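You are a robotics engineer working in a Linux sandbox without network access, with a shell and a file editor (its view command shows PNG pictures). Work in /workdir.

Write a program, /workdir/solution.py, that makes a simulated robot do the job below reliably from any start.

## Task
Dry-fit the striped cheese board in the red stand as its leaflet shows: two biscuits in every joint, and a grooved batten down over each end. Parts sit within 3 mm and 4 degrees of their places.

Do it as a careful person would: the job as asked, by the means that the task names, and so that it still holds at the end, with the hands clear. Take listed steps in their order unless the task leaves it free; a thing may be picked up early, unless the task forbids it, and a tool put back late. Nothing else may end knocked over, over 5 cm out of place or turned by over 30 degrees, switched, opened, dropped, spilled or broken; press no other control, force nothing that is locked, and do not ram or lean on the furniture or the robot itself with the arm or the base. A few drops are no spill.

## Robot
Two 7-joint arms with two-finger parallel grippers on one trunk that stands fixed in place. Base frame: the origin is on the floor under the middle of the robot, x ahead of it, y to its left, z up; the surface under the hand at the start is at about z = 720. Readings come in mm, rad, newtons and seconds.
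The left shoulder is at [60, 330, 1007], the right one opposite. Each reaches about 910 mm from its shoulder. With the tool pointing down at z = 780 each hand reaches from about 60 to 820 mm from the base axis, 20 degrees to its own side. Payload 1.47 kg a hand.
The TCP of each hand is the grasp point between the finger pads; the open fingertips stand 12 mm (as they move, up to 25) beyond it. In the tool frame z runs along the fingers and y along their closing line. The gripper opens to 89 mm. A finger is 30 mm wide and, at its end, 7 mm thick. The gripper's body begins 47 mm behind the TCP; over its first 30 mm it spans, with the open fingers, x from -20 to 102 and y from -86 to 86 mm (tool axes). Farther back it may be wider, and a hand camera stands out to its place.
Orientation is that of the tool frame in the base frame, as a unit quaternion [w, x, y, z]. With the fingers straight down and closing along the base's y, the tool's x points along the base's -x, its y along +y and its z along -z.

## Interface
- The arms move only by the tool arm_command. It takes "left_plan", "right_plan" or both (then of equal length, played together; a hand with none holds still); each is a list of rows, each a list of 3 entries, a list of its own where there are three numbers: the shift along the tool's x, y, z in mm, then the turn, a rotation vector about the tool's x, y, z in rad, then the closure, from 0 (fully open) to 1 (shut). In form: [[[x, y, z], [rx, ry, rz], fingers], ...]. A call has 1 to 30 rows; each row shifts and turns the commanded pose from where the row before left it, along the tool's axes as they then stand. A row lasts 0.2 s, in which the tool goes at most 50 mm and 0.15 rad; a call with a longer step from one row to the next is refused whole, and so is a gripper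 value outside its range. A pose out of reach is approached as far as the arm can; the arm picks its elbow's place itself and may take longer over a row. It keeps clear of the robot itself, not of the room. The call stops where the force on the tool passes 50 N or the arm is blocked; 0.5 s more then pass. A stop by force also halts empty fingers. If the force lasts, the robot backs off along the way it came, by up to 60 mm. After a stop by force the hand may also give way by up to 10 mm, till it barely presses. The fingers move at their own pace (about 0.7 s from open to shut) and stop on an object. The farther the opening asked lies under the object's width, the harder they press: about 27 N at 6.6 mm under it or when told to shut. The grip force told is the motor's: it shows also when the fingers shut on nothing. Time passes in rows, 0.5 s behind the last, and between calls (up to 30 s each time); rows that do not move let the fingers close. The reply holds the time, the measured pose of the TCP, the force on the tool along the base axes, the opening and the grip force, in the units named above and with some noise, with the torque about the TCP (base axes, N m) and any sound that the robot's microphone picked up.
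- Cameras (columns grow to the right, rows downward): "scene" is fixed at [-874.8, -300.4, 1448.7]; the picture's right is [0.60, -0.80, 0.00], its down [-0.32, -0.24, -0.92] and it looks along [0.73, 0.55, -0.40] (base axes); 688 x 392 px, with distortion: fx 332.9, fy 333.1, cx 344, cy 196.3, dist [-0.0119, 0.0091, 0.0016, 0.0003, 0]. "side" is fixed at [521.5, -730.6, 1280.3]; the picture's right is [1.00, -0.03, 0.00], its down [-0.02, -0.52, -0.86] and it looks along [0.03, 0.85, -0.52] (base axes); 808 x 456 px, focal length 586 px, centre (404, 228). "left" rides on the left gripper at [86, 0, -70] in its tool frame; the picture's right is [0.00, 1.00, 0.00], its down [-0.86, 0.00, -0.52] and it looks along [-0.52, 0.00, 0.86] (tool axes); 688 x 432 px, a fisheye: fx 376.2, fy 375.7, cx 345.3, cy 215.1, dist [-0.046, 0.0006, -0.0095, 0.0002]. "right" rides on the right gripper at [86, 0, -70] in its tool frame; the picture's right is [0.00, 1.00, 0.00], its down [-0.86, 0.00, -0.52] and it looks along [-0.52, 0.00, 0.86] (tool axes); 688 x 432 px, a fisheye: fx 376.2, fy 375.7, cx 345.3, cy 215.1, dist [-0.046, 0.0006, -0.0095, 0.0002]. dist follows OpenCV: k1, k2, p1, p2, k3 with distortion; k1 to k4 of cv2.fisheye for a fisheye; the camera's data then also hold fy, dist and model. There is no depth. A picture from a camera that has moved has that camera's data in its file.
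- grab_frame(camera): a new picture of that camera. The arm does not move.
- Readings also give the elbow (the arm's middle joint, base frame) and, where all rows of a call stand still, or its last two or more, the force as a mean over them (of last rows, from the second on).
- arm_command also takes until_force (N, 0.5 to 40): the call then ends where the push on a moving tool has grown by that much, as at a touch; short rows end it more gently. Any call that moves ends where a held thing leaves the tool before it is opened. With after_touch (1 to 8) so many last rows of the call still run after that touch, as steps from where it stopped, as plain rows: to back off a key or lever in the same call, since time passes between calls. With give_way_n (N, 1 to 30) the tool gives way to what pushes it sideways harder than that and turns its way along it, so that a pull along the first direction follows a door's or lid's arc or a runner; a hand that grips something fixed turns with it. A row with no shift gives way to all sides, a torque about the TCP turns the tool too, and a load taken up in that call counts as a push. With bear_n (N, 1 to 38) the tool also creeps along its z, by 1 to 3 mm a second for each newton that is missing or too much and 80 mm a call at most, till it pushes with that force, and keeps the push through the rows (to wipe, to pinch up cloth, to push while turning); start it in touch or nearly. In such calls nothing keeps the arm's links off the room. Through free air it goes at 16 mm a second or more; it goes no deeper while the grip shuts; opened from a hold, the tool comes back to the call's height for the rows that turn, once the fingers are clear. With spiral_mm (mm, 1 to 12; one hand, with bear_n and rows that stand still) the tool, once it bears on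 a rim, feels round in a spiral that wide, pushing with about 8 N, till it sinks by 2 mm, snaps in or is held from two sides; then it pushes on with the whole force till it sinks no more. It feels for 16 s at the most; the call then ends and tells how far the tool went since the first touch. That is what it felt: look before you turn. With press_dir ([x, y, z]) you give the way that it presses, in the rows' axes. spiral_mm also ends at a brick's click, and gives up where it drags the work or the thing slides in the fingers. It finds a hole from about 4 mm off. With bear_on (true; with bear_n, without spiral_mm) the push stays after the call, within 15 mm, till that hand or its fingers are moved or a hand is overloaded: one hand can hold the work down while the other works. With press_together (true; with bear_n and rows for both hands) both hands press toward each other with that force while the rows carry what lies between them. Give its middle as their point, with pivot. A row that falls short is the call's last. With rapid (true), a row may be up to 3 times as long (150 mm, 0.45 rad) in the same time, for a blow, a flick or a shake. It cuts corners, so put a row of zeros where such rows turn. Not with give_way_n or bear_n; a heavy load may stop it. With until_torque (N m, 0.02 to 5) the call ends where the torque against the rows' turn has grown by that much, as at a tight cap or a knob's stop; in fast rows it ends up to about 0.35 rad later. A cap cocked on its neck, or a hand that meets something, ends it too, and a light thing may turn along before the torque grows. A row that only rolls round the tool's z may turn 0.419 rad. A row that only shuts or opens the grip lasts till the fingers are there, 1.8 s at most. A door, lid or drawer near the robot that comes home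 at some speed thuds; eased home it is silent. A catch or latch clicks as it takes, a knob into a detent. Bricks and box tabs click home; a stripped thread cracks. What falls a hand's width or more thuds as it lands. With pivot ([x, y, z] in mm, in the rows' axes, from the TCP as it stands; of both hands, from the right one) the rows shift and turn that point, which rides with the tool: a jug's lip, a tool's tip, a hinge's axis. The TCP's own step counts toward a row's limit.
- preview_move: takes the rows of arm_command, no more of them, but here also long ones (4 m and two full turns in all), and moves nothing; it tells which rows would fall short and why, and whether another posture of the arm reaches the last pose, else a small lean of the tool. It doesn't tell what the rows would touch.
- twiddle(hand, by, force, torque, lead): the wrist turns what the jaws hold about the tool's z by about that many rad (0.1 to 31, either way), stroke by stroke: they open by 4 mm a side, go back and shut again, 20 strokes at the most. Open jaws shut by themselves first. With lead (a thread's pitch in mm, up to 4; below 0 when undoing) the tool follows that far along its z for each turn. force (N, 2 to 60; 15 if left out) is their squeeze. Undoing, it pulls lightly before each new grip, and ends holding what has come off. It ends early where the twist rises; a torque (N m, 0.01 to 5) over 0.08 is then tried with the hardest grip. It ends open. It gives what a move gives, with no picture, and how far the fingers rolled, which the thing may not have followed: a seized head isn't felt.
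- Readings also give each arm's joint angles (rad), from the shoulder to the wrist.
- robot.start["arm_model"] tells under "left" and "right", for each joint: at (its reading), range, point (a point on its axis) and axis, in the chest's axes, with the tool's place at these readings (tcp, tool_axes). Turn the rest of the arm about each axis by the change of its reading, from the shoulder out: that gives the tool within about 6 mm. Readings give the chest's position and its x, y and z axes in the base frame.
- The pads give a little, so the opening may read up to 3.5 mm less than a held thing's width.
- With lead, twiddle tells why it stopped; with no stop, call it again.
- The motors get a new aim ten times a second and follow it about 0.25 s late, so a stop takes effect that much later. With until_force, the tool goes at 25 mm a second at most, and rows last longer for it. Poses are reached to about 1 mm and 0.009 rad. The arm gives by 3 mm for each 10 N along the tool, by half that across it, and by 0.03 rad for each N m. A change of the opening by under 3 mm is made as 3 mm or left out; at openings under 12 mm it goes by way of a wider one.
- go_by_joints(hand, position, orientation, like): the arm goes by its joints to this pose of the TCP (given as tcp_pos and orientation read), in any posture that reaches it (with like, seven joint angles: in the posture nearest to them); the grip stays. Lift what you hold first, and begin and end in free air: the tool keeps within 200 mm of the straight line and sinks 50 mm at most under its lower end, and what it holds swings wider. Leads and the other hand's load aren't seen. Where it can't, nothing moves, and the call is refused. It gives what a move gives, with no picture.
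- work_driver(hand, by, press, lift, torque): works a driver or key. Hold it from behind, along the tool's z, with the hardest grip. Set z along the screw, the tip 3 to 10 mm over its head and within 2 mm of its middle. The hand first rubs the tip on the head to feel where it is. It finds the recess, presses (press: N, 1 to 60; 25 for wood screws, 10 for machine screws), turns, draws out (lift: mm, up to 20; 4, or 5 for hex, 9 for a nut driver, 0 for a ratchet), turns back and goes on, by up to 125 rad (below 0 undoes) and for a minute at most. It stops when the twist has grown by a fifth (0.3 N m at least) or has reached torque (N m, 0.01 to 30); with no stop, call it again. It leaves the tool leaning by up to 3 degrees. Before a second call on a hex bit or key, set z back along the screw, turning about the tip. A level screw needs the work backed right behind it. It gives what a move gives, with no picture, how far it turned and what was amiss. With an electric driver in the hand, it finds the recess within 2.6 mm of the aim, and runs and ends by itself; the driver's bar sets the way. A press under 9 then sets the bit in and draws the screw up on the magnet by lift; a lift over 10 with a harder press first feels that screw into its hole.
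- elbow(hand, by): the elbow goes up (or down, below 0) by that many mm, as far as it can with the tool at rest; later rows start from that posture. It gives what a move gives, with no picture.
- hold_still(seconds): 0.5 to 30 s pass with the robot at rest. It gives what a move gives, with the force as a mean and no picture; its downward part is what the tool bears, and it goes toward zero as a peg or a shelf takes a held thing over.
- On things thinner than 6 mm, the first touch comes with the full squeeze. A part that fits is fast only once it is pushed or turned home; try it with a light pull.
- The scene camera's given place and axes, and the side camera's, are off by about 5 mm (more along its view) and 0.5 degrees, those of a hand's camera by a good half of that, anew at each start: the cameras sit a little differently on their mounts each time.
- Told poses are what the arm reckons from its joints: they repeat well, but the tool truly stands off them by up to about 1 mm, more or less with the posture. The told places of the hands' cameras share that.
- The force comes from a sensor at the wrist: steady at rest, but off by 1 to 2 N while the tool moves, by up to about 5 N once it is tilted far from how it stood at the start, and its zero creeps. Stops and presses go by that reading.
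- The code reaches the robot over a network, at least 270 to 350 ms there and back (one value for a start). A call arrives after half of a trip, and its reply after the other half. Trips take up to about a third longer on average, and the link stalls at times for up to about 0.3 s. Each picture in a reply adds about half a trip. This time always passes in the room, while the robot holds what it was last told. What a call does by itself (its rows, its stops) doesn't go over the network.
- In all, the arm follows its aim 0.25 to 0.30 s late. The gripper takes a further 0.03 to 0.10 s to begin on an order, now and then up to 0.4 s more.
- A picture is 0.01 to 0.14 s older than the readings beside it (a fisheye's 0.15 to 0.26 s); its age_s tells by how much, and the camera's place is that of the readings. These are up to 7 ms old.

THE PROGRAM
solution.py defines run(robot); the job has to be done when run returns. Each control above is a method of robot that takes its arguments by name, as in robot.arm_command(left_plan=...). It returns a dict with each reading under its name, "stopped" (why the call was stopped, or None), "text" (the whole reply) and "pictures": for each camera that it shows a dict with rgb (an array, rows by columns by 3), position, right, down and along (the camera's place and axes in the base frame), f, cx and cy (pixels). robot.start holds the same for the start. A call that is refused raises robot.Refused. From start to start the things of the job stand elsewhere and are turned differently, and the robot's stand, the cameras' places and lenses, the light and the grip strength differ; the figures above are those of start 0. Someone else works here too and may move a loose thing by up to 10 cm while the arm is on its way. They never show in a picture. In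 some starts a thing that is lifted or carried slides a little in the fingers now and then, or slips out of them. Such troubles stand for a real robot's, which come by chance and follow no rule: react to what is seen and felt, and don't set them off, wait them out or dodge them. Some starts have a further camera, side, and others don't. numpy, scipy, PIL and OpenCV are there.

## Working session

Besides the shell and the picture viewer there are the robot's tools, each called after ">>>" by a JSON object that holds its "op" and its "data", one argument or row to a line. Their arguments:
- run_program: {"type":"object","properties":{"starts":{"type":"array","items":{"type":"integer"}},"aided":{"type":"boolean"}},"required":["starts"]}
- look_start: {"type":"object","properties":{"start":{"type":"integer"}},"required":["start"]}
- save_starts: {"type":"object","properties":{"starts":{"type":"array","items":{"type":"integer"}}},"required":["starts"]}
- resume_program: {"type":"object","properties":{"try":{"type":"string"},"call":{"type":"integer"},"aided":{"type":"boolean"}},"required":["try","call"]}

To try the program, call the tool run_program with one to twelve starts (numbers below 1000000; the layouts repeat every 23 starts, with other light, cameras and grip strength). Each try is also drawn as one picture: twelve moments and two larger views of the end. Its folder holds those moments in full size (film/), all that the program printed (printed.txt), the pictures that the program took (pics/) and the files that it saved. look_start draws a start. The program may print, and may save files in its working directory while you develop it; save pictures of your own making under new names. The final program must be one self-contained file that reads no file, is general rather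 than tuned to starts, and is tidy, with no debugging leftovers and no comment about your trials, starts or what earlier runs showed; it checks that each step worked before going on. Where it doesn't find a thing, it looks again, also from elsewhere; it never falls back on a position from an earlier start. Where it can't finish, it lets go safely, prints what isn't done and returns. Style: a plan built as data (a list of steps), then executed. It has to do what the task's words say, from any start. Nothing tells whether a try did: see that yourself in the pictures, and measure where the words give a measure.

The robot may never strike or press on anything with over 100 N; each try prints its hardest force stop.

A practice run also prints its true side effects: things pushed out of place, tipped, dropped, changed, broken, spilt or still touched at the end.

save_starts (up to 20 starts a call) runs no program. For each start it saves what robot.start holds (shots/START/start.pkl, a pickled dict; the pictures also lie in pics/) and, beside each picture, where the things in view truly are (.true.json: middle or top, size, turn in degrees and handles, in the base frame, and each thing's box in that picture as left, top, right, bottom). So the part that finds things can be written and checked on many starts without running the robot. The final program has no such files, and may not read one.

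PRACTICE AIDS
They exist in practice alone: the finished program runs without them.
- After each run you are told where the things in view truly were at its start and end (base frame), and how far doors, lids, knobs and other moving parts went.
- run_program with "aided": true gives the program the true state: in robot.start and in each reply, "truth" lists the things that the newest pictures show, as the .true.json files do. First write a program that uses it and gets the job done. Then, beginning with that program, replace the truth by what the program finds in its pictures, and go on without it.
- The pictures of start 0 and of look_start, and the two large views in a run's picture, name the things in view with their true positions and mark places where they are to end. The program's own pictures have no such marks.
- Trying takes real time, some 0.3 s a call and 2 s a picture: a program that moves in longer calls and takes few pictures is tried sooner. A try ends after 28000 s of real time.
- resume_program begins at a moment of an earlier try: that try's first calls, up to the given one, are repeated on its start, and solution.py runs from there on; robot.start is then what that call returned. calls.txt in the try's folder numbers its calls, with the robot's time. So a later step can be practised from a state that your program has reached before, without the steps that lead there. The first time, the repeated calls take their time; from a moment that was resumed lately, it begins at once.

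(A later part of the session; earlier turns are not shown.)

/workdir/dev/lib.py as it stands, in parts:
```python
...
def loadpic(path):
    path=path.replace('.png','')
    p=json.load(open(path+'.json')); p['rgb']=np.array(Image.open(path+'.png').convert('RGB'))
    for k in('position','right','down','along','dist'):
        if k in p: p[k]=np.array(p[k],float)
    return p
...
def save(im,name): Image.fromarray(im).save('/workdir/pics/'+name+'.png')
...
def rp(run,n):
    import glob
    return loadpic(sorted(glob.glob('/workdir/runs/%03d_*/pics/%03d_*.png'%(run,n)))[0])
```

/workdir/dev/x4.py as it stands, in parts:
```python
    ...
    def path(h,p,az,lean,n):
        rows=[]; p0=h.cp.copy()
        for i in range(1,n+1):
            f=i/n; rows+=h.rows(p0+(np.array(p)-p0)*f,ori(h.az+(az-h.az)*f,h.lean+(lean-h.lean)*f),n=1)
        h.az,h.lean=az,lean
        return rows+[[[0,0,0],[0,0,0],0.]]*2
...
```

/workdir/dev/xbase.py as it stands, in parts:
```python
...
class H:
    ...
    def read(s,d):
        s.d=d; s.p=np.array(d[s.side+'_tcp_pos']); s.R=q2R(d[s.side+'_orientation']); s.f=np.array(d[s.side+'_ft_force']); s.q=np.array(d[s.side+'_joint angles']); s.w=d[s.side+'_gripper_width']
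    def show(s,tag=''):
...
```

>>> {"op": "run_program", "data": {
  "starts": [6,1,9,11,7],
  "aided": true
}}

```text
start 6: the program ran to its end; ended at 68 s after 44 calls; force stops 0; side effects: none; picture: runs/007_start6/film.png
truly, at the start (base frame, mm): tongued walnut stave middle [706.0, 269.0, 737.0], turned -3.0 degrees; tongued maple stave middle [603.0, 357.0, 737.0], turned -3.0 degrees; tongued cherry stave middle [807.0, 41.0, 737.0], turned 102.0 degrees; tongued maple stave middle [632.0, 137.0, 737.0], turned 71.0 degrees; tongued walnut stave middle [685.0, 313.0, 737.0], turned 3.0 degrees; oval beech biscuit middle [549.0, -196.0, 737.0], turned -90.0 degrees; oval beech biscuit middle [593.0, -196.0, 737.0], turned -90.0 degrees; oval beech biscuit middle [637.0, -196.0, 737.0], turned -90.0 degrees; oval beech biscuit middle [681.0, -196.0, 737.0], turned -90.0 degrees; oval beech biscuit middle [549.0, -284.0, 737.0], turned -90.0 degrees; oval beech biscuit middle [593.0, -284.0, 737.0], turned -90.0 degrees; oval beech biscuit middle [637.0, -284.0, 737.0], turned -90.0 degrees; oval beech biscuit middle [681.0, -284.0, 737.0], turned -90.0 degrees; grooved oak batten middle [730.0, -310.0, 811.0], turned -90.0 degrees; grooved oak batten middle [800.0, -310.0, 811.0], turned -90.0 degrees; brown mailer left inner wall middle [625.0, -604.0, 721.0], turned to 0.0 degrees (shut 90.0, open 0.0)
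truly, at the end (base frame, mm): tongued walnut stave middle [706.0, 269.0, 737.0], turned -3.0 degrees; tongued maple stave middle [603.0, 357.0, 737.0], turned -3.0 degrees; tongued cherry stave middle [807.0, 41.0, 737.0], turned 102.0 degrees; tongued maple stave middle [632.0, 137.0, 737.0], turned 71.0 degrees; tongued walnut stave middle [685.0, 313.0, 737.0], turned 3.0 degrees; oval beech biscuit middle [549.0, -196.0, 737.0], turned -90.0 degrees; oval beech biscuit middle [593.0, -196.0, 737.0], turned -90.0 degrees; oval beech biscuit middle [637.0, -196.0, 737.0], turned -90.0 degrees; oval beech biscuit middle [681.0, -196.0, 737.0], turned -90.0 degrees; oval beech biscuit middle [549.0, -284.0, 737.0], turned -90.0 degrees; oval beech biscuit middle [593.0, -284.0, 737.0], turned -90.0 degrees; oval beech biscuit middle [637.0, -284.0, 737.0], turned -90.0 degrees; oval beech biscuit middle [681.0, -284.0, 737.0], turned -90.0 degrees; grooved oak batten middle [730.0, -310.0, 811.0], turned -90.0 degrees; grooved oak batten middle [800.0, -310.0, 811.0], turned -90.0 degrees; cheese board leaflet middle [962.0, 32.0, 853.0], turned -94.0 degrees
truly, parts that move: brown mailer left inner wall turns from 90 (shut) to 0 (open) degrees: 0 at the start, 0 to 0 on the way, 0 at the end
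[ 0.55 -0.11 -0.05  2.1  -0.01  1.15 -2.64] [ 1.97 -0.64 -1.54  1.82 -0.65  1.39 -2.56]
[ 0.02 -0.2  -0.12  2.29  0.07  0.52 -0.16] [ 1.93  0.4  -1.51  1.99  0.23  0.65  0.38] None
[ 0.11  0.04  0.18  2.1  -0.33  0.5   0.54] [ 2.31  0.31 -2.25  2.27  0.36  0.55 -0.15] None

start 1: the program ran to its end; ended at 69 s after 44 calls; force stops 0; side effects: none; picture: runs/007_start1/film.png
truly, at the start (base frame, mm): tongued walnut stave middle [799.0, 2.0, 737.0], turned 96.0 degrees; tongued maple stave middle [618.0, 210.0, 737.0], turned 177.0 degrees; tongued cherry stave middle [594.0, -41.0, 737.0], turned -108.0 degrees; tongued maple stave middle [505.0, -53.0, 737.0], turned -95.0 degrees; tongued walnut stave middle [764.0, 288.0, 737.0], turned 12.0 degrees; oval beech biscuit middle [549.0, -246.0, 737.0], turned -90.0 degrees; oval beech biscuit middle [593.0, -246.0, 737.0], turned -90.0 degrees; oval beech biscuit middle [637.0, -246.0, 737.0], turned -90.0 degrees; oval beech biscuit middle [681.0, -246.0, 737.0], turned -90.0 degrees; oval beech biscuit middle [549.0, -334.0, 737.0], turned -90.0 degrees; oval beech biscuit middle [593.0, -334.0, 737.0], turned -90.0 degrees; oval beech biscuit middle [637.0, -334.0, 737.0], turned -90.0 degrees; oval beech biscuit middle [681.0, -334.0, 737.0], turned -90.0 degrees; grooved oak batten middle [730.0, -360.0, 811.0], turned -90.0 degrees; grooved oak batten middle [800.0, -360.0, 811.0], turned -90.0 degrees; brown mailer left inner wall middle [625.0, -654.0, 721.0], turned to 0.0 degrees (shut 90.0, open 0.0)
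truly, at the end (base frame, mm): tongued walnut stave middle [799.0, 2.0, 737.0], turned 96.0 degrees; tongued maple stave middle [618.0, 210.0, 737.0], turned 177.0 degrees; tongued cherry stave middle [594.0, -41.0, 737.0], turned -108.0 degrees; tongued maple stave middle [505.0, -53.0, 737.0], turned -95.0 degrees; tongued walnut stave middle [764.0, 288.0, 737.0], turned 12.0 degrees; oval beech biscuit middle [549.0, -246.0, 737.0], turned -90.0 degrees; oval beech biscuit middle [593.0, -246.0, 737.0], turned -90.0 degrees; oval beech biscuit middle [637.0, -246.0, 737.0], turned -90.0 degrees; oval beech biscuit middle [681.0, -246.0, 737.0], turned -90.0 degrees; oval beech biscuit middle [549.0, -334.0, 737.0], turned -90.0 degrees; oval beech biscuit middle [593.0, -334.0, 737.0], turned -90.0 degrees; oval beech biscuit middle [637.0, -334.0, 737.0], turned -90.0 degrees; oval beech biscuit middle [681.0, -334.0, 737.0], turned -90.0 degrees; grooved oak batten middle [730.0, -360.0, 811.0], turned -90.0 degrees; grooved oak batten middle [800.0, -360.0, 811.0], turned -90.0 degrees; cheese board leaflet middle [959.0, 21.0, 853.0], turned -85.0 degrees
truly, parts that move: brown mailer left inner wall turns from 90 (shut) to 0 (open) degrees: 0 at the start, 0 to 0 on the way, 0 at the end
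[ 0.5  -0.07  0.02  2.06  0.    1.15 -2.62] [-1.76 -0.35  1.48  1.96  0.37  1.24  2.73]
[-0.03 -0.2  -0.08  2.28  0.08  0.52 -0.17] [-1.61 -0.09  2.13  1.98 -0.31  0.66  0.75] None
[ 0.07  0.03  0.22  2.11 -0.33  0.5   0.54] [-1.88  0.42  2.08  2.24 -0.74  0.67  0.64] None

start 9: the program ran to its end; ended at 67 s after 44 calls; force stops 0; side effects: none; picture: runs/007_start9/film.png
truly, at the start (base frame, mm): tongued walnut stave middle [695.0, 393.0, 737.0], turned 2.0 degrees; tongued maple stave middle [733.0, 355.0, 737.0], turned 1.0 degrees; tongued cherry stave middle [542.0, 202.0, 737.0], turned 100.0 degrees; tongued maple stave middle [588.0, -39.0, 737.0], turned 40.0 degrees; tongued walnut stave middle [693.0, 255.0, 737.0], turned -9.0 degrees; oval beech biscuit middle [549.0, -196.0, 737.0], turned -90.0 degrees; oval beech biscuit middle [593.0, -196.0, 737.0], turned -90.0 degrees; oval beech biscuit middle [637.0, -196.0, 737.0], turned -90.0 degrees; oval beech biscuit middle [681.0, -196.0, 737.0], turned -90.0 degrees; oval beech biscuit middle [549.0, -284.0, 737.0], turned -90.0 degrees; oval beech biscuit middle [593.0, -284.0, 737.0], turned -90.0 degrees; oval beech biscuit middle [637.0, -284.0, 737.0], turned -90.0 degrees; oval beech biscuit middle [681.0, -284.0, 737.0], turned -90.0 degrees; grooved oak batten middle [730.0, -310.0, 811.0], turned -90.0 degrees; grooved oak batten middle [800.0, -310.0, 811.0], turned -90.0 degrees
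truly, at the end (base frame, mm): tongued walnut stave middle [695.0, 393.0, 737.0], turned 2.0 degrees; tongued maple stave middle [733.0, 355.0, 737.0], turned 1.0 degrees; tongued cherry stave middle [542.0, 202.0, 737.0], turned 100.0 degrees; tongued maple stave middle [588.0, -39.0, 737.0], turned 40.0 degrees; tongued walnut stave middle [693.0, 255.0, 737.0], turned -9.0 degrees; oval beech biscuit middle [549.0, -196.0, 737.0], turned -90.0 degrees; oval beech biscuit middle [593.0, -196.0, 737.0], turned -90.0 degrees; oval beech biscuit middle [637.0, -196.0, 737.0], turned -90.0 degrees; oval beech biscuit middle [681.0, -196.0, 737.0], turned -90.0 degrees; oval beech biscuit middle [549.0, -284.0, 737.0], turned -90.0 degrees; oval beech biscuit middle [593.0, -284.0, 737.0], turned -90.0 degrees; oval beech biscuit middle [637.0, -284.0, 737.0], turned -90.0 degrees; oval beech biscuit middle [681.0, -284.0, 737.0], turned -90.0 degrees; grooved oak batten middle [730.0, -310.0, 811.0], turned -90.0 degrees; grooved oak batten middle [800.0, -310.0, 811.0], turned -90.0 degrees; cheese board leaflet middle [928.0, 97.0, 853.0], turned -97.0 degrees
truly, parts that move: brown mailer left inner wall turns from 90 (shut) to 0 (open) degrees: 0 at the start, 0 to 0 on the way, 0 at the end
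[ 0.23  0.03  0.14  1.98 -0.01  1.13 -2.77] [ 1.4  -0.55 -0.84  2.17 -0.41  1.38 -2.42]
[-0.14 -0.19  0.04  2.28  0.12  0.52 -0.2 ] [ 1.14  0.06 -0.6   1.98 -0.39  0.67  0.8 ] None
[-0.05  0.04  0.34  2.11 -0.34  0.5   0.54] [ 1.05 -0.31 -0.89  2.26 -0.55  0.59  0.5 ] None

start 11: the program ran to its end; ended at 11 s after 6 calls; force stops 0; side effects: none; picture: runs/007_start11/film.png
truly, at the start (base frame, mm): tongued walnut stave middle [540.0, -73.0, 737.0], turned -85.0 degrees; tongued maple stave middle [543.0, 174.0, 737.0], turned -79.0 degrees; tongued cherry stave middle [642.0, -73.0, 737.0], turned -103.0 degrees; tongued maple stave middle [711.0, 130.0, 737.0], turned -163.0 degrees; tongued walnut stave middle [687.0, 235.0, 737.0], turned 15.0 degrees; oval beech biscuit middle [549.0, -296.0, 737.0], turned -90.0 degrees; oval beech biscuit middle [593.0, -296.0, 737.0], turned -90.0 degrees; oval beech biscuit middle [637.0, -296.0, 737.0], turned -90.0 degrees; oval beech biscuit middle [681.0, -296.0, 737.0], turned -90.0 degrees; oval beech biscuit middle [549.0, -384.0, 737.0], turned -90.0 degrees; oval beech biscuit middle [593.0, -384.0, 737.0], turned -90.0 degrees; oval beech biscuit middle [637.0, -384.0, 737.0], turned -90.0 degrees; oval beech biscuit middle [681.0, -384.0, 737.0], turned -90.0 degrees; grooved oak batten middle [730.0, -410.0, 811.0], turned -90.0 degrees; grooved oak batten middle [800.0, -410.0, 811.0], turned -90.0 degrees
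truly, at the end (base frame, mm): tongued walnut stave middle [540.0, -73.0, 737.0], turned -85.0 degrees; tongued maple stave middle [543.0, 174.0, 737.0], turned -79.0 degrees; tongued cherry stave middle [642.0, -73.0, 737.0], turned -103.0 degrees; tongued maple stave middle [711.0, 130.0, 737.0], turned -163.0 degrees; tongued walnut stave middle [687.0, 235.0, 737.0], turned 15.0 degrees; oval beech biscuit middle [549.0, -296.0, 737.0], turned -90.0 degrees; oval beech biscuit middle [593.0, -296.0, 737.0], turned -90.0 degrees; oval beech biscuit middle [637.0, -296.0, 737.0], turned -90.0 degrees; oval beech biscuit middle [681.0, -296.0, 737.0], turned -90.0 degrees; oval beech biscuit middle [549.0, -384.0, 737.0], turned -90.0 degrees; oval beech biscuit middle [593.0, -384.0, 737.0], turned -90.0 degrees; oval beech biscuit middle [637.0, -384.0, 737.0], turned -90.0 degrees; oval beech biscuit middle [681.0, -384.0, 737.0], turned -90.0 degrees; grooved oak batten middle [730.0, -410.0, 811.0], turned -90.0 degrees; grooved oak batten middle [800.0, -410.0, 811.0], turned -90.0 degrees; cheese board leaflet middle [982.0, 0.0, 853.0], turned -90.0 degrees
[ 0.09  0.07  0.42  1.94 -0.03  1.13 -2.62] [-1.06 -0.4   0.82  2.02  0.29  1.41  2.81]
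[-0.33 -0.2   0.21  2.28  0.2   0.52 -0.25] [-0.77  0.36  1.48  1.93 -0.9   0.9   1.11] None
[-0.24  0.04  0.53  2.11 -0.35  0.5   0.56] [-1.62  0.68  1.96  2.2  -1.05  0.89  0.82] None

start 7: the program ran to its end; ended at 11 s after 6 calls; force stops 0; side effects: none; picture: runs/007_start7/film.png
truly, at the start (base frame, mm): tongued walnut stave middle [822.0, 215.0, 737.0], turned 90.0 degrees; tongued maple stave middle [611.0, 363.0, 737.0], turned -5.0 degrees; tongued cherry stave middle [583.0, 74.0, 737.0], turned 75.0 degrees; tongued maple stave middle [645.0, 291.0, 737.0], turned -163.0 degrees; tongued walnut stave middle [724.0, 446.0, 737.0], turned 0.0 degrees; oval beech biscuit middle [549.0, -96.0, 737.0], turned -90.0 degrees; oval beech biscuit middle [593.0, -96.0, 737.0], turned -90.0 degrees; oval beech biscuit middle [637.0, -96.0, 737.0], turned -90.0 degrees; oval beech biscuit middle [681.0, -96.0, 737.0], turned -90.0 degrees; oval beech biscuit middle [549.0, -184.0, 737.0], turned -90.0 degrees; oval beech biscuit middle [593.0, -184.0, 737.0], turned -90.0 degrees; oval beech biscuit middle [637.0, -184.0, 737.0], turned -90.0 degrees; oval beech biscuit middle [681.0, -184.0, 737.0], turned -90.0 degrees; grooved oak batten middle [730.0, -210.0, 811.0], turned -90.0 degrees; grooved oak batten middle [800.0, -210.0, 811.0], turned -90.0 degrees
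truly, at the end (base frame, mm): tongued walnut stave middle [822.0, 215.0, 737.0], turned 90.0 degrees; tongued maple stave middle [611.0, 363.0, 737.0], turned -5.0 degrees; tongued cherry stave middle [583.0, 74.0, 737.0], turned 75.0 degrees; tongued maple stave middle [645.0, 291.0, 737.0], turned -163.0 degrees; tongued walnut stave middle [724.0, 446.0, 737.0], turned 0.0 degrees; oval beech biscuit middle [549.0, -96.0, 737.0], turned -90.0 degrees; oval beech biscuit middle [593.0, -96.0, 737.0], turned -90.0 degrees; oval beech biscuit middle [637.0, -96.0, 737.0], turned -90.0 degrees; oval beech biscuit middle [681.0, -96.0, 737.0], turned -90.0 degrees; oval beech biscuit middle [549.0, -184.0, 737.0], turned -90.0 degrees; oval beech biscuit middle [593.0, -184.0, 737.0], turned -90.0 degrees; oval beech biscuit middle [637.0, -184.0, 737.0], turned -90.0 degrees; oval beech biscuit middle [681.0, -184.0, 737.0], turned -90.0 degrees; grooved oak batten middle [730.0, -210.0, 811.0], turned -90.0 degrees; grooved oak batten middle [800.0, -210.0, 811.0], turned -90.0 degrees; brown mailer left inner wall middle [625.0, -504.0, 721.0], turned to 0.0 degrees (shut 90.0, open 0.0)
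truly, parts that move: brown mailer left inner wall turns from 90 (shut) to 0 (open) degrees: 0 at the start, 0 to 0 on the way, 0 at the end
[ 0.7  -0.22 -0.24  2.06 -0.05  1.3  -2.66] [ 1.49 -0.41 -0.88  2.02 -0.32  1.4  -2.44]
[ 0.12 -0.2  -0.22  2.28  0.02  0.52 -0.12] [ 1.23  0.07 -0.7   1.98 -0.38  0.66  0.79] None
[ 0.22  0.04  0.07  2.1  -0.32  0.5   0.53] [ 1.15 -0.35 -0.97  2.25 -0.62  0.62  0.55] None
```

```bash
cd /workdir; ls runs; ls -la --time-style=full-iso runs/*/printed.txt | cut -c30-; ls runs/007*
```

```text
002_start1
004_start21
005_start21
006_start21
007_start1
007_start11
007_start6
007_start7
007_start9
2 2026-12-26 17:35:22.130818452 +0000 runs/004_start21/printed.txt
6 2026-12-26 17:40:08.333830000 +0000 runs/005_start21/printed.txt
9 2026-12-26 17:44:18.877114341 +0000 runs/006_start21/printed.txt
4 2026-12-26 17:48:42.061125441 +0000 runs/007_start1/printed.txt
4 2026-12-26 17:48:46.757125639 +0000 runs/007_start11/printed.txt
4 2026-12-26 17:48:46.057125610 +0000 runs/007_start6/printed.txt
4 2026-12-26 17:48:43.853125517 +0000 runs/007_start7/printed.txt
4 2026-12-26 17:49:08.765126568 +0000 runs/007_start9/printed.txt
runs/007_start1:
calls.txt
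film
film.png
log.pkl
pics
printed.txt
solution.py

runs/007_start11:
calls.txt
film
film.png
log.pkl
pics
printed.txt
solution.py

runs/007_start6:
calls.txt
film
film.png
log.pkl
pics
printed.txt
solution.py

runs/007_start7:
calls.txt
film
film.png
log.pkl
pics
printed.txt
solution.py

runs/007_start9:
calls.txt
film
film.png
log.pkl
pics
printed.txt
solution.py
```

```bash
mkdir -p /workdir/src && cd /workdir && cat > src/10_camera.py <<'E'
# ---------------------------------------------------------------- poses and pictures

def turn(vector):
    return Rotation.from_rotvec(vector).as_matrix()


def turn_between(a, b):
    """Rotation vector, in base axes, that takes orientation a to b."""
    return Rotation.from_matrix(b @ a.T).as_rotvec()


class Pose:
    """A rigid frame: origin p and axes R (as columns)."""

    def __init__(self, p=(0, 0, 0), R=None):
        self.p = np.array(p, float)
        self.R = np.eye(3) if R is None else np.array(R, float)

    @staticmethod
    def level(p, yaw):
        return Pose(p, turn([0, 0, yaw]))

    @property
    def yaw(self):
        return math.atan2(self.R[1, 0], self.R[0, 0])

    def __mul__(self, other):
        return Pose(self.p + self.R @ other.p, self.R @ other.R)

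    def inverse(self):
        return Pose(-self.R.T @ self.p, self.R.T)

    def to_base(self, points):
        return np.asarray(points, float) @ self.R.T + self.p

    def to_local(self, points):
        return (np.asarray(points, float) - self.p) @ self.R

    def nudged(self, step):
        """Shifted and turned by six numbers in its own axes."""
        return self * Pose(step[:3], turn(step[3:]))

    def shifted(self, by):
        return Pose(self.p + by, self.R)

    def raised(self, height):
        return self.shifted(UP * height)

    def half_turned(self):
        return self * Pose(R=np.diag([-1.0, -1.0, 1.0]))


class View:
    """One picture of a hand's fisheye camera and the place it was taken from."""

    def __init__(self, picture):
        self.rgb = np.asarray(picture["rgb"], np.float32)
        self.focal = np.array([picture["f"], picture["fy"]])
        self.centre = np.array([picture["cx"], picture["cy"]])
        self.dist = picture["dist"]
        axes = np.array([picture["right"], picture["down"], picture["along"]]).T
        self.told = Pose(picture["position"], Rotation.from_matrix(axes).as_matrix())
        self.camera = self.told
        self.tool = None
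        self.hidden = np.zeros(self.rgb.shape[:2], np.float32)

    def project(self, points, camera=None):
        local = (camera or self.camera).to_local(points)
        radius = np.hypot(local[..., 0], local[..., 1]) + 1e-9
        angle = np.minimum(np.arctan2(radius, local[..., 2]), 1.4)
        scale = angle * np.polyval([*self.dist[::-1], 1.0], angle * angle) / radius
        return self.centre + self.focal * local[..., :2] * scale[..., None]

    def sample(self, points):
        """Colours at base-frame points, and whether each is in the picture and clear of the fingers."""
        pixels = self.project(points).astype(np.float32)
        flat = pixels.reshape(-1, pixels.shape[-2], 2)
        colours = cv2.remap(self.rgb, flat, None, cv2.INTER_LINEAR, borderMode=cv2.BORDER_REPLICATE)
        hidden = cv2.remap(self.hidden, flat, None, cv2.INTER_LINEAR, borderValue=1.0)
        inside = np.linalg.norm(pixels - self.centre, axis=-1) < 0.95 * self.focal[0]
        return colours.reshape(*pixels.shape[:-1], 3), inside & (hidden.reshape(inside.shape) < 0.05)

    def hide(self, corners):
        """Marks the outline of a convex body as hiding what lies behind it."""
        pairs = np.array(list(itertools.combinations(corners, 2)))
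        points = np.linspace(pairs[:, 0], pairs[:, 1], 5).reshape(-1, 3)
        hull = cv2.convexHull(np.round(self.project(points)).astype(np.int32))
        cv2.fillConvexPoly(self.hidden, hull, 1.0)


# ---------------------------------------------------------------- fitting outlines to pictures

def outline(*lines):
    """Short edge pieces from (start, end, outward normal, count) lines: rows of middle, half span, normal."""
    pieces = []
    for start, end, normal, count in lines:
        ends = np.linspace(start, end, count + 1)
        pieces += [[(a + b) / 2, (b - a) / 2, normal] for a, b in zip(ends, ends[1:])]
    return np.array(pieces, float)


def mirrored(pieces, *axes):
    for axis in axes:
        pieces = np.concatenate([pieces, pieces * np.where(np.arange(3) == axis, -1, 1)])
    return pieces


class Profiles:
    """Colour contrast across each piece of an outline, as a function of the offset from it."""

    STEP = 0.15

    def __init__(self, view, pose, pieces, reach, brighter_outside=False):
        self.view, self.pieces = view, pieces
        self.middle = pose.to_base(pieces[:, 0])
        self.span, self.normal = pieces[:, 1] @ pose.R.T, pieces[:, 2] @ pose.R.T
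        margin = 8
        count = int(reach / self.STEP) + margin
        offsets = np.arange(-count, count + 1) * self.STEP
        along = np.linspace(-0.92, 0.92, 13)
        points = (self.middle[:, None, None] + along[:, None, None] * self.span[:, None, None]
                  + offsets[:, None] * self.normal[:, None, None])
        colours, seen = view.sample(points)
        slope = gaussian_filter1d(colours.mean(1), 2.5, axis=1, order=1) / self.STEP
        contrast = np.maximum(slope.sum(2), 0) / 1.7 if brighter_outside else np.linalg.norm(slope, axis=2)
        self.seen = minimum_filter1d(seen.all(1), 9, axis=1)[:, margin:-margin]
        self.contrast = contrast[:, margin:-margin] * self.seen
        self.offsets = offsets[margin:-margin]

    def support(self, shifts):
        """How well the outline lies on edges when its pieces are offset by each row of shifts."""
        value = np.log1p(self.contrast / 6.0)
        index = np.clip(np.round((shifts - self.offsets[0]) / self.STEP).astype(int), 0, len(self.offsets) - 1)
        return value[np.arange(len(value)), index].sum(-1)

    def peaks(self, least=3.0):
        """The pieces that show an edge, and the pixel at which each shows it."""
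        c = self.contrast
        is_peak = np.zeros(c.shape, bool)
        is_peak[:, 1:-1] = ((c[:, 1:-1] >= c[:, :-2]) & (c[:, 1:-1] > c[:, 2:])
                            & self.seen[:, :-2] & self.seen[:, 2:])
        weighted = c * is_peak * np.exp(-(self.offsets / self.offsets[-1]) ** 2)
        rows = np.flatnonzero(weighted.max(1) > least)
        best = weighted[rows].argmax(1)
        before, top, after = (c[rows, best + k] for k in (-1, 0, 1))
        offset = self.offsets[best] + self.STEP * 0.5 * (before - after) / (before - 2 * top + after - 1e-9)
        return rows, self.view.project(self.middle[rows] + offset[:, None] * self.normal[rows])


def edge_gaps(view, camera, pose, pieces, pixels):
    """Distance in pixels by which found edges lie outside the projected pieces."""
    middle = pieces[:, 0]
    a, b, c = view.project(pose.to_base([middle, middle + 0.05 * pieces[:, 1], middle + 0.2 * pieces[:, 2]]), camera)
    across = (b - a)[:, ::-1] * [1, -1]
    across /= np.linalg.norm(across, axis=1, keepdims=True) + 1e-12
    across *= np.sign(np.sum(across * (c - a), axis=1))[:, None]
    return np.sum(across * (pixels - a), axis=1)


def solve(gaps, leeway):
    """Robust least squares: the parameters, each held near zero by its leeway, that close the gaps."""
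    leeway = np.asarray(leeway, float)

    def residuals(x):
        gap = gaps(x * leeway) / EDGE_NOISE
        return np.concatenate([np.sign(gap) * 2.0 * np.sqrt(np.log1p(gap * gap / 4.0) + 1e-12), x])

    plain = least_squares(lambda x: np.concatenate([gaps(x * leeway) / EDGE_NOISE, x]),
                          np.zeros(len(leeway)), loss="soft_l1", f_scale=2.0, max_nfev=25).x
    return least_squares(residuals, plain, max_nfev=25).x * leeway


def slide_to_edges(view, pose, pieces, reach, turn_reach):
    """Coarse search in the outline's own plane for the shift and turn with most edge support."""
    arm = np.abs(pieces[:, 0, :2]).max()
    profiles = Profiles(view, pose, pieces, max(reach) + arm * turn_reach)
    normal, middle = pieces[:, 2], pieces[:, 0]
    lever = np.cross(middle, normal)[:, 2]
    grid = np.stack(np.meshgrid(*[np.linspace(-r, r, 2 * int(r / step) + 1) for r, step in
                                  zip((*reach, turn_reach), (0.6, 0.45, 0.6 / arm))]), -1).reshape(-1, 3)
    score = profiles.support(grid[:, :2] @ normal[:, :2].T + grid[:, 2:] * lever)
    dx, dy, yaw = grid[score.argmax()]
    return pose.nudged([dx, dy, 0, 0, 0, yaw])


def fit_outline(views, pose, pieces, leeway, reaches=(1.5, 0.9)):
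    """Moves a pose onto the edges seen. Returns it with a flag for each piece that lies on an edge."""
    start, step = pose, np.zeros(7)
    for reach in reaches:
        found = [(view, *Profiles(view, pose, pieces, reach).peaks()) for view in views]

        def gaps(x):
            return np.concatenate([edge_gaps(view, view.camera, start.nudged(x[:6]), pieces[rows], pixels) - x[6]
                                   for view, rows, pixels in found])

        step = solve(gaps, [*leeway, 0.3])
        pose = start.nudged(step[:6])
    on_edge = np.zeros(len(pieces), bool)
    on_edge[np.concatenate([rows for _, rows, _ in found])[np.abs(gaps(step)) < 1.0]] = True
    return pose, on_edge

E
cat > src/00_head.py <<'E'
import itertools
import math

import cv2
import numpy as np
from scipy.ndimage import gaussian_filter1d, minimum_filter1d
from scipy.optimize import least_squares
from scipy.spatial.transform import Rotation

UP = np.array([0.0, 0.0, 1.0])
EDGE_NOISE = 0.25

E
cat > dev/env.py <<'E'
import sys,glob,pickle,json,os; sys.path.insert(0,'/workdir/dev')
from lib import *
np.set_printoptions(precision=2,suppress=True,linewidth=170)
exec(compile(''.join(open(f).read() for f in sorted(glob.glob('/workdir/src/*.py'))),'sol','exec'))
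def q2R(q): return Rotation.from_quat([q[1],q[2],q[3],q[0]]).as_matrix()
def runpics(d): return [f for f in sorted(glob.glob(d+'/pics/*.png')) if not os.path.basename(f).startswith('000')]
def draw(view,pose,pieces,ok=None,im=None,s=2):
    if im is None: im=cv2.resize(view.rgb.astype(np.uint8),None,fx=s,fy=s,interpolation=cv2.INTER_CUBIC)
    a=view.project(pose.to_base(pieces[:,0]-.8*pieces[:,1])); b=view.project(pose.to_base(pieces[:,0]+.8*pieces[:,1]))
    for i in range(len(a)):
        c=(0,255,0) if ok is None or ok[i] else (255,0,255)
        cv2.line(im,tuple((((a[i]+.5)*s-.5)*16).astype(int)),tuple((((b[i]+.5)*s-.5)*16).astype(int)),c,1,cv2.LINE_AA,4)
    return im
E
cat > dev/t1.py <<'E'
exec(open('/workdir/dev/env.py').read())
def stand(l,w): return mirrored(outline(((2,w,0),(l-2,w,0),(0,1,0),8),((l,1,0),(l,w-2,0),(1,0,0),3)),0,1)
N=Pose([86,0,-70],Rotation.from_matrix(np.array([[0,1,0],[-.8563,0,-.5165],[-.5165,0,.8563]]).T).as_matrix())
for d in ('007_start6','007_start1','007_start9'):
    y0,log,truth=pickle.load(open('/workdir/runs/'+d+'/log.pkl','rb')); fs=runpics('/workdir/runs/'+d)
    for side in('left','right'):
        V=[]
        for f,(s,rd,_) in list(zip(fs,log))[4:]:
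            if s!=side: continue
            v=View(loadpic(f)); v.tool=Pose(rd[s+'_tcp_pos'],q2R(rd[s+'_orientation'])); V.append(v)
        P0=Pose.level([725,y0,736],np.pi/2); S=stand(131,35); F=[]
        for v in V:
            v.hidden[270:,:230]=1; v.hidden[270:,460:]=1
            P=slide_to_edges(v,P0,S,(5,5),0.01); P,ok=fit_outline([v],P,S,[3,3,3,.02,.02,.02])
            rows,px=Profiles(v,P,S,0.9).peaks()
            # only true top edges seen as silhouette
            c=P.to_local(v.camera.p); sil=np.sum((c-S[rows,0])*S[rows,2],1)<0
            F.append((v,rows[sil],px[sil]))
        for name in('told','tcp'):
            def gaps(x,split=False):
                S=stand(131+x[10],35+x[11]); P=P0.nudged([x[6],x[7],x[8],0,0,x[9]])
                g=[edge_gaps(v,(v.told if name=='told' else v.tool*N).nudged(x[:6]),P,S[r],px)-x[12] for v,r,px in F]
                return g if split else np.concatenate(g)
            x=solve(gaps,[4,4,4,.01,.01,.01,5,5,5,.01,3,3,.3])
            print(d,side,name,'t',x[:3],'r',x[3:6]*1000,'stand',x[6:9],'%.1f'%(x[9]*1000),'dims',x[10:12],'b %.2f'%x[12],'rms',np.array([np.sqrt(np.mean(np.minimum(g*g,4))) for g in gaps(x,True)]))
E
python3 dev/t1.py
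```

```text
007_start6 left told t [3.78 2.12 6.05] r [3.49 3.91 2.93] stand [ 1.17 -1.3   3.1 ] 2.5 dims [-0.93  0.14] b -0.62 rms [0.3  0.79 1.08 0.35 0.27 0.39 0.1  0.19 0.18]
007_start6 left tcp t [3.57 2.23 3.24] r [3.29 5.29 4.05] stand [ 0.29 -0.59  2.02] -0.3 dims [1.06 0.73] b -0.60 rms [0.38 0.8  1.08 0.38 0.29 0.28 0.09 0.36 0.2 ]
007_start6 right told t [ 2.27 -1.35 -1.88] r [-2.01  5.48 -4.1 ] stand [ 0.21 -0.11  3.54] 1.8 dims [-0.96  0.11] b -0.22 rms [0.27 0.46 0.3  0.29 0.4  0.24 0.22 0.4  0.35]
007_start6 right tcp t [ 1.55 -0.35 -2.25] r [ 1.97  7.37 -5.63] stand [-0.03  0.25  4.72] 1.6 dims [-1.07 -0.01] b -0.05 rms [0.34 0.35 0.22 0.16 0.52 0.28 0.28 0.42 0.36]
007_start1 left told t [-0.82 -2.1  -0.76] r [-7.69  5.45 -2.8 ] stand [0.28 0.5  3.5 ] -0.8 dims [-1.15 -0.07] b -0.02 rms [0.44 0.31 0.18 0.27 0.31 0.32 0.12 0.24 0.27]
007_start1 left tcp t [-0.41 -2.12 -0.93] r [-8.67  4.88 -1.51] stand [-0.37  0.22  3.08] -1.0 dims [-0.99 -0.12] b 0.23 rms [0.39 0.32 0.26 0.23 0.34 0.34 0.18 0.21 0.27]
007_start1 right told t [ 1.58 -0.22 -0.16] r [  0.38 -10.22  -1.57] stand [0.49 0.07 4.24] 0.8 dims [-1.78 -0.42] b 0.32 rms [0.22 0.25 0.24 0.16 0.19 0.14 0.09 0.54 0.15]
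007_start1 right tcp t [ 1.64 -1.57  0.18] r [-3.61 -8.51  3.21] stand [-0.37 -0.48  3.98] -2.5 dims [-0.92 -0.03] b -0.02 rms [0.36 0.32 0.44 0.28 0.29 0.19 0.2  0.95 0.21]
007_start9 left told t [-0.15  0.79  3.71] r [-1.04  1.85  2.07] stand [0.66 0.61 2.69] 0.1 dims [-1.21 -0.05] b 0.04 rms [0.31 0.41 0.36 0.28 0.32 0.26 0.22 0.25 0.22]
007_start9 left tcp t [1.3  0.34 1.25] r [-2.14 -2.45  5.6 ] stand [-0.23  0.24  4.32] -2.4 dims [-0.57  0.17] b -0.05 rms [0.33 0.31 0.57 0.19 0.35 0.32 0.26 0.32 0.29]
007_start9 right told t [-0.21  1.84  1.7 ] r [1.42 4.87 2.59] stand [0.2  0.55 3.15] 0.1 dims [-0.8   0.03] b -0.12 rms [0.22 0.33 0.14 0.13 0.34 0.28 0.18 0.39 0.45]
007_start9 right tcp t [0.51 2.04 3.18] r [1.7  2.1  3.67] stand [-0.46  0.41  3.57] -0.7 dims [-1.89 -0.47] b 0.42 rms [0.3  0.28 0.26 0.24 0.33 0.36 0.17 0.18 0.28]
```

```bash
cd /workdir && cat > dev/t2.py <<'E'
exec(open('/workdir/dev/env.py').read())
N=Pose([86,0,-70],Rotation.from_matrix(np.array([[0,1,0],[-.8563,0,-.5165],[-.5165,0,.8563]]).T).as_matrix())
for d in ('007_start1',):
    y0,log,truth=pickle.load(open('/workdir/runs/'+d+'/log.pkl','rb')); fs=runpics('/workdir/runs/'+d)
    for f,(s,rd,_) in list(zip(fs,log)):
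        v=View(loadpic(f)); T=Pose(rd[s+'_tcp_pos'],q2R(rd[s+'_orientation']))
        C=T*N
        print(s,T.p,'world',v.told.p-C.p,1000*turn_between(C.R,v.told.R),'tool',(v.told.p-C.p)@T.R,1000*turn_between(C.R,v.told.R)@T.R)
E
python3 dev/t2.py
```

```text
left [ 580.   380.3 1030.1] world [-0.58  0.57 -0.16] [ 0.04 -1.69 -0.53] tool [-0.58 -0.57 -0.16] [-0.24  1.69  0.47]
right [ 580.7  -60.4 1030.7] world [-0.27  0.84 -1.46] [-0.3  -0.29 -1.48] tool [-0.99 -0.83  1.11] [-1.02  0.3   1.11]
left [619.5 180.6 999.9] world [-0.88  0.17 -0.06] [-0.36 -1.84 -0.73] tool [-0.78 -0.17 -0.4 ] [-0.69  1.84  0.43]
right [ 579.7 -280.5 1030.1] world [-0.07  0.76 -1.56] [ 1.33 -0.8  -1.15] tool [-0.87 -0.75  1.3 ] [0.55 0.79 1.67]
left [689.5 -49.3 920.3] world [-0.67  0.47 -0.23] [-0.56  0.63 -0.53] tool [-0.7  -0.47 -0.15] [-0.75 -0.63  0.16]
left [689.8 -49.3 830. ] world [-0.78  0.67  0.14] [-0.86 -1.4  -0.83] tool [-0.59 -0.67 -0.52] [-1.17  1.39  0.26]
left [639.5 -49.1 850.8] world [-0.56  0.33 -0.16] [ 0.26 -1.26 -1.84] tool [-0.42 -0.33 -0.41] [-1.46  1.26  1.15]
left [699.3 -19.2 860.2] world [-0.57  0.5  -0.49] [ 0.53 -0.18 -2.17] tool [-0.9   0.05  0.04] [-0.68 -0.25  2.12]
left [724.3  -9.7 860.1] world [-0.66  0.42 -0.35] [ 1.77  0.08 -0.94] tool [-0.54  0.66  0.08] [-0.56 -1.77  0.76]
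left [724.   30.5 930.7] world [-0.66  0.32 -0.55] [ 1.47 -0.22 -0.84] tool [-0.56  0.66  0.3 ] [-0.25 -1.47  0.83]
left [659.2  -9.1 859.9] world [-0.79  0.56 -0.2 ] [ 0.21 -1.68 -0.46] tool [-0.58  0.79 -0.12] [ 1.2  -0.21  1.26]
left [724.5  59.9 840. ] world [-0.85  0.62 -0.07] [ 1.75 -1.4  -0.19] tool [-0.43  0.85 -0.45] [ 0.71 -1.75  1.22]
left [699.1   0.3 930.5] world [-0.78  0.55 -0.54] [ 0.57 -1.36 -0.3 ] tool [-0.71  0.78  0.32] [ 1.17 -0.57  0.75]
right [690.1 -49.8 919.5] world [-0.23  0.15 -1.1 ] [-0.91  0.72 -0.69] tool [-0.76 -0.14  0.82] [-1.14 -0.71  0.12]
right [689.5 -51.  829.8] world [ 0.07  0.85 -1.  ] [-0.91  0.12 -0.99] tool [-0.46 -0.84  0.89] [-1.29 -0.11  0.38]
right [639.5 -49.7 850.5] world [ 0.04  0.37 -1.  ] [-0.14 -1.93  0.54] tool [-0.85 -0.37  0.54] [ 0.39  1.93 -0.39]
right [699.4 -80.3 859.8] world [-0.43  1.08 -1.12] [-0.24 -2.19 -0.42] tool [-0.19 -1.07  1.2 ] [-1.68  1.39 -0.53]
right [700.  -81.  859.8] world [-0.18  0.15 -1.57] [ 1.05 -1.11 -3.4 ] tool [-0.82 -0.24  1.34] [-1.84  1.53  2.86]
right [ 672.6 -110.3  929.7] world [-0.18  0.43 -1.34] [ 0.42 -1.11 -1.28] tool [-0.52 -0.42  1.25] [-1.12  1.06  0.82]
right [651.9 -36.5 859.5] world [-0.08  0.13 -1.34] [ 0.98 -0.89 -1.85] tool [-0.65 -0.15  1.17] [-0.94  1.33  1.59]
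right [ 652.6 -133.1  839.6] world [-0.31  1.03 -1.06] [-0.21 -1.84 -0.83] tool [-0.5  -0.92  1.09] [-1.57  1.09 -0.68]
right [670.2 -83.1 911.9] world [ 0.03  0.6  -1.5 ] [-0.63 -0.79 -1.5 ] tool [-0.25 -0.39  1.55] [-1.57  0.07  0.9 ]
```

```bash
cd /workdir && cat > dev/t3.py <<'E'
exec(open('/workdir/dev/env.py').read())
N=Pose([86,0,-70],Rotation.from_matrix(np.array([[0,1,0],[-.8563,0,-.5165],[-.5165,0,.8563]]).T).as_matrix())
def back(v,px,axis,val):
    def f(u):
        X=np.insert(u,axis,val); return v.project(X)-px
    r=least_squares(f,[0.,0.]); return np.insert(r.x,axis,val)
v=View(rp(4,5)); v.camera=N
for n,px,ax,val in [('tip outer',(176.5,279),0,15),('tip inner',(192,280),0,15),('pad tip near',(199.5,286),1,-44.4),('pad tip far',(216,336),1,-44.4),('pad far',(217,346),1,-44.4),('pad far back',(196,426),1,-44.4),('step a',(159,315.5),0,15),('step b',(155,317),0,15),('e end',(128.5,379),0,15),('kn top',(112,380),0,15),('kn side',(99,392),0,15),('kn side2',(99,402),0,15),('link a',(96,403),0,9),('link b',(64,421),0,9)]:
    print(n,back(v,np.array(px),ax,val))
E
python3 dev/t3.py
```

```text
tip outer [ 15.   -51.74   9.74]
tip inner [ 15.   -46.28   9.72]
pad tip near [ 12.58 -44.4    9.87]
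pad tip far [-10.56 -44.4    9.6 ]
pad far [-13.85 -44.4    7.71]
pad far back [-14.54 -44.4  -24.92]
step a [ 15.   -51.64  -6.25]
step b [ 15.  -52.7  -7. ]
e end [ 15.   -52.44 -29.15]
kn top [ 15.   -57.2  -30.67]
kn side [ 15.   -59.61 -35.3 ]
kn side2 [ 15.   -58.38 -38.17]
link a [  9.   -64.16 -36.09]
link b [  9.   -72.68 -45.47]
```

```bash
cd /workdir && cat > dev/t4.py <<'E'
exec(open('/workdir/dev/env.py').read())
N=Pose([86,0,-70],Rotation.from_matrix(np.array([[0,1,0],[-.8563,0,-.5165],[-.5165,0,.8563]]).T).as_matrix())
LINES=[((15,47.3,10),(15,50.8,10),(0,0,1),1),((11,44.4,10),(-9,44.4,10),(0,0,1),3),((-14.3,44.4,5),(-14.3,44.4,-20),(-1,0,0),4),
((15,51.7,8.5),(15,51.7,-5),(0,1,0),2),((15,52.6,-9),(15,52.6,-27),(0,1,0),3),((15,53,-30.7),(15,56.5,-30.7),(0,0,1),1),((9,65,-37),(9,71,-43.6),(0,.74,.67),2)]
def fingers(off):
    P=outline(*[(np.array(a)+np.array(n)*o[0],np.array(b)+np.array(n)*o[1],n,c) for (a,b,n,c),o in zip(LINES,off)])
    n=np.cross(P[:,1],P[:,0]-N.p); n/=np.linalg.norm(n,axis=1,keepdims=True); P[:,2]=n*np.sign(np.sum(n*P[:,2],1))[:,None]
    return mirrored(P,1)
def stand(l,w): return mirrored(outline(((2,w,0),(l-2,w,0),(0,1,0),8),((l,1,0),(l,w-2,0),(1,0,0),3)),0,1)
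S=stand(130,35); F0=fingers(np.zeros((7,2))); D=[]; ims=[]
def finger_view(V):
    v=View.__new__(View); v.__dict__=dict(V[0].__dict__); v.rgb=np.mean([w.rgb for w in V],0); v.camera=N; v.hidden=v.hidden*0
    return v
for d in ('007_start6','007_start1','007_start9'):
    y0,log,truth=pickle.load(open('/workdir/runs/'+d+'/log.pkl','rb')); fs=runpics('/workdir/runs/'+d)
    for side in('left','right'):
        V=[]
        for f,(s,rd,_) in list(zip(fs,log))[4:]:
            if s!=side: continue
            v=View(loadpic(f)); v.tool=Pose(rd[s+'_tcp_pos'],q2R(rd[s+'_orientation'])); V.append(v)
        fv=finger_view(V); best=(-1,)
        pr=Profiles(fv,Pose(),F0,8,True)
        g=np.stack(np.meshgrid(*[np.arange(-6,6.1,.4)]*2,np.arange(-6,6.1,1)),-1).reshape(-1,3)
        sc=pr.support(-(g@N.R.T)@F0[:,2].T); m=np.r_[g[sc.argmax()],0,0,0]
        for reach in(1.5,.9):
            fv.camera=N.nudged(m); rows,px=Profiles(fv,Pose(),F0,reach,True).peaks()
            m=solve(lambda x:edge_gaps(fv,N.nudged(x),Pose(),F0[rows],px),[4,4,4,.008,.008,.008])
        fv.camera=N.nudged(m); ims.append(draw(fv,Pose(),F0)[520:,100:1300])
        P0=Pose.level([725,y0,740],np.pi/2); F=[]
        for v in V:
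            v.camera=v.tool*N.nudged(m)
            v.hidden[270:,:230]=1; v.hidden[270:,460:]=1
            P=slide_to_edges(v,P0,S,(5,5),0.01); P,ok=fit_outline([v],P,S,[3,3,3,.02,.02,.02])
            r,p=Profiles(v,P,S,0.9).peaks()
            c=P.to_local(v.camera.p); sil=np.sum((c-S[r,0])*S[r,2],1)<0
            F.append((v,r[sil],p[sil]))
        D.append((d,side,P0,F,fv,rows,px,m))
save(vst(ims[:2]),'a')
def allg(x,split=False):
    FG=fingers(x[:14].reshape(7,2)); out=[]
    for k,(d,side,P0,F,fv,rows,px,m) in enumerate(D):
        y=x[14+12*k:26+12*k]; M=N.nudged(y[:6]); P=P0.nudged([y[6],y[7],y[8],0,0,y[9]])
        a=np.concatenate([edge_gaps(v,v.tool*M,P,S[r],p)-y[10] for v,r,p in F]); b=edge_gaps(fv,M,Pose(),FG[rows],px)-y[11]
        out.append((a*.5,b*1.5))
    return out if split else np.concatenate([np.r_[a,b] for a,b in out])
x=solve(allg,[1.5]*14+[4,4,4,.01,.01,.01,.7,.7,.7,.002,.3,.3]*6)
print(x[:14].reshape(7,2))
for k,(a,b) in enumerate(allg(x,True)):
    y=x[14+12*k:26+12*k]; print(D[k][:2],y[:3],y[3:6]*1000,y[6:9],'%.1f'%(y[9]*1000),y[10:],'rms %.2f %.2f'%(np.sqrt(np.mean(np.minimum(4*a*a,4))),np.std(b/1.5)),len(b))
np.save('/workdir/dev/foff.npy',x[:14].reshape(7,2))
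for (a,b,n,c),o in zip(LINES,x[:14].reshape(7,2)): print((tuple((np.array(a)+np.array(n)*o[0]).round(2).tolist()),tuple((np.array(b)+np.array(n)*o[1]).round(2).tolist()),n,c),',')
FG=fingers(x[:14].reshape(7,2))
for d,side,P0,F,fv,rows,px,m in D:
    m=solve(lambda x:edge_gaps(fv,N.nudged(x[:6]),Pose(),FG[rows],px)-x[6],[3,3,4,.006,.006,.006,.3]); print('fingers only',m[:3],m[3:6]*1000,m[6:])
E
time python3 dev/t4.py
```

```text
[[-0.3   0.87]
 [ 0.22  0.12]
 [-0.05 -0.02]
 [ 0.39  0.41]
 [ 0.49  0.56]
 [ 0.79  1.3 ]
 [ 0.26  0.7 ]]
('007_start6', 'left') [3.92 1.07 5.01] [-1.65  4.24  3.42] [ 1.08 -0.58 -0.03] 1.3 [-0.1   0.13] rms 0.37 0.67 31
('007_start6', 'right') [ 0.93 -1.17 -1.96] [-1.15  9.57 -4.67] [-0.1   0.23  0.33] 0.7 [-0.07 -0.09] rms 0.38 0.15 31
('007_start1', 'left') [-0.89 -1.49 -1.5 ] [-6.01  6.74 -3.54] [-0.47  0.18 -0.15] 0.7 [0.03 0.17] rms 0.36 0.19 32
('007_start1', 'right') [-1.06 -1.13 -0.45] [-3.45 -0.76 -2.51] [-0.19  0.22  0.44] 3.6 [ 0.06 -0.03] rms 0.47 0.28 31
('007_start9', 'left') [0.08 0.67 2.14] [-0.51  1.55  2.43] [-0.27  0.02 -0.05] 0.5 [0.08 0.04] rms 0.35 0.18 32
('007_start9', 'right') [0.41 1.69 1.93] [0.28 2.37 2.65] [-0.38  0.43 -0.11] 0.2 [-0.06 -0.03] rms 0.30 0.21 31
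((15.0, 47.3, 9.7), (15.0, 50.8, 10.87), (0, 0, 1), 1) ,
((11.0, 44.4, 10.22), (-9.0, 44.4, 10.12), (0, 0, 1), 3) ,
((-14.25, 44.4, 5.0), (-14.28, 44.4, -20.0), (-1, 0, 0), 4) ,
((15.0, 52.09, 8.5), (15.0, 52.11, -5.0), (0, 1, 0), 2) ,
((15.0, 53.09, -9.0), (15.0, 53.16, -27.0), (0, 1, 0), 3) ,
((15.0, 53.0, -29.91), (15.0, 56.5, -29.4), (0, 0, 1), 1) ,
((9.0, 65.2, -36.82), (9.0, 71.52, -43.13), (0, 0.74, 0.67), 2) ,
fingers only [3.49 1.   4.99] [-2.37  7.31  2.13] [0.1]
fingers only [ 1.2  -1.09 -1.97] [-0.04  7.65 -3.81] [-0.06]
fingers only [-0.71 -1.37 -1.58] [-4.86  5.4  -2.95] [0.13]
fingers only [-0.29 -0.8  -0.63] [ 0.11 -6.99 -1.21] [0.01]
fingers only [0.06 0.5  2.22] [-2.76  1.53  2.19] [0.04]
fingers only [0.32 1.66 1.9 ] [0.03 2.97 2.27] [-0.05]
real	0m23.283s
user	0m28.881s
sys	0m0.364s
```

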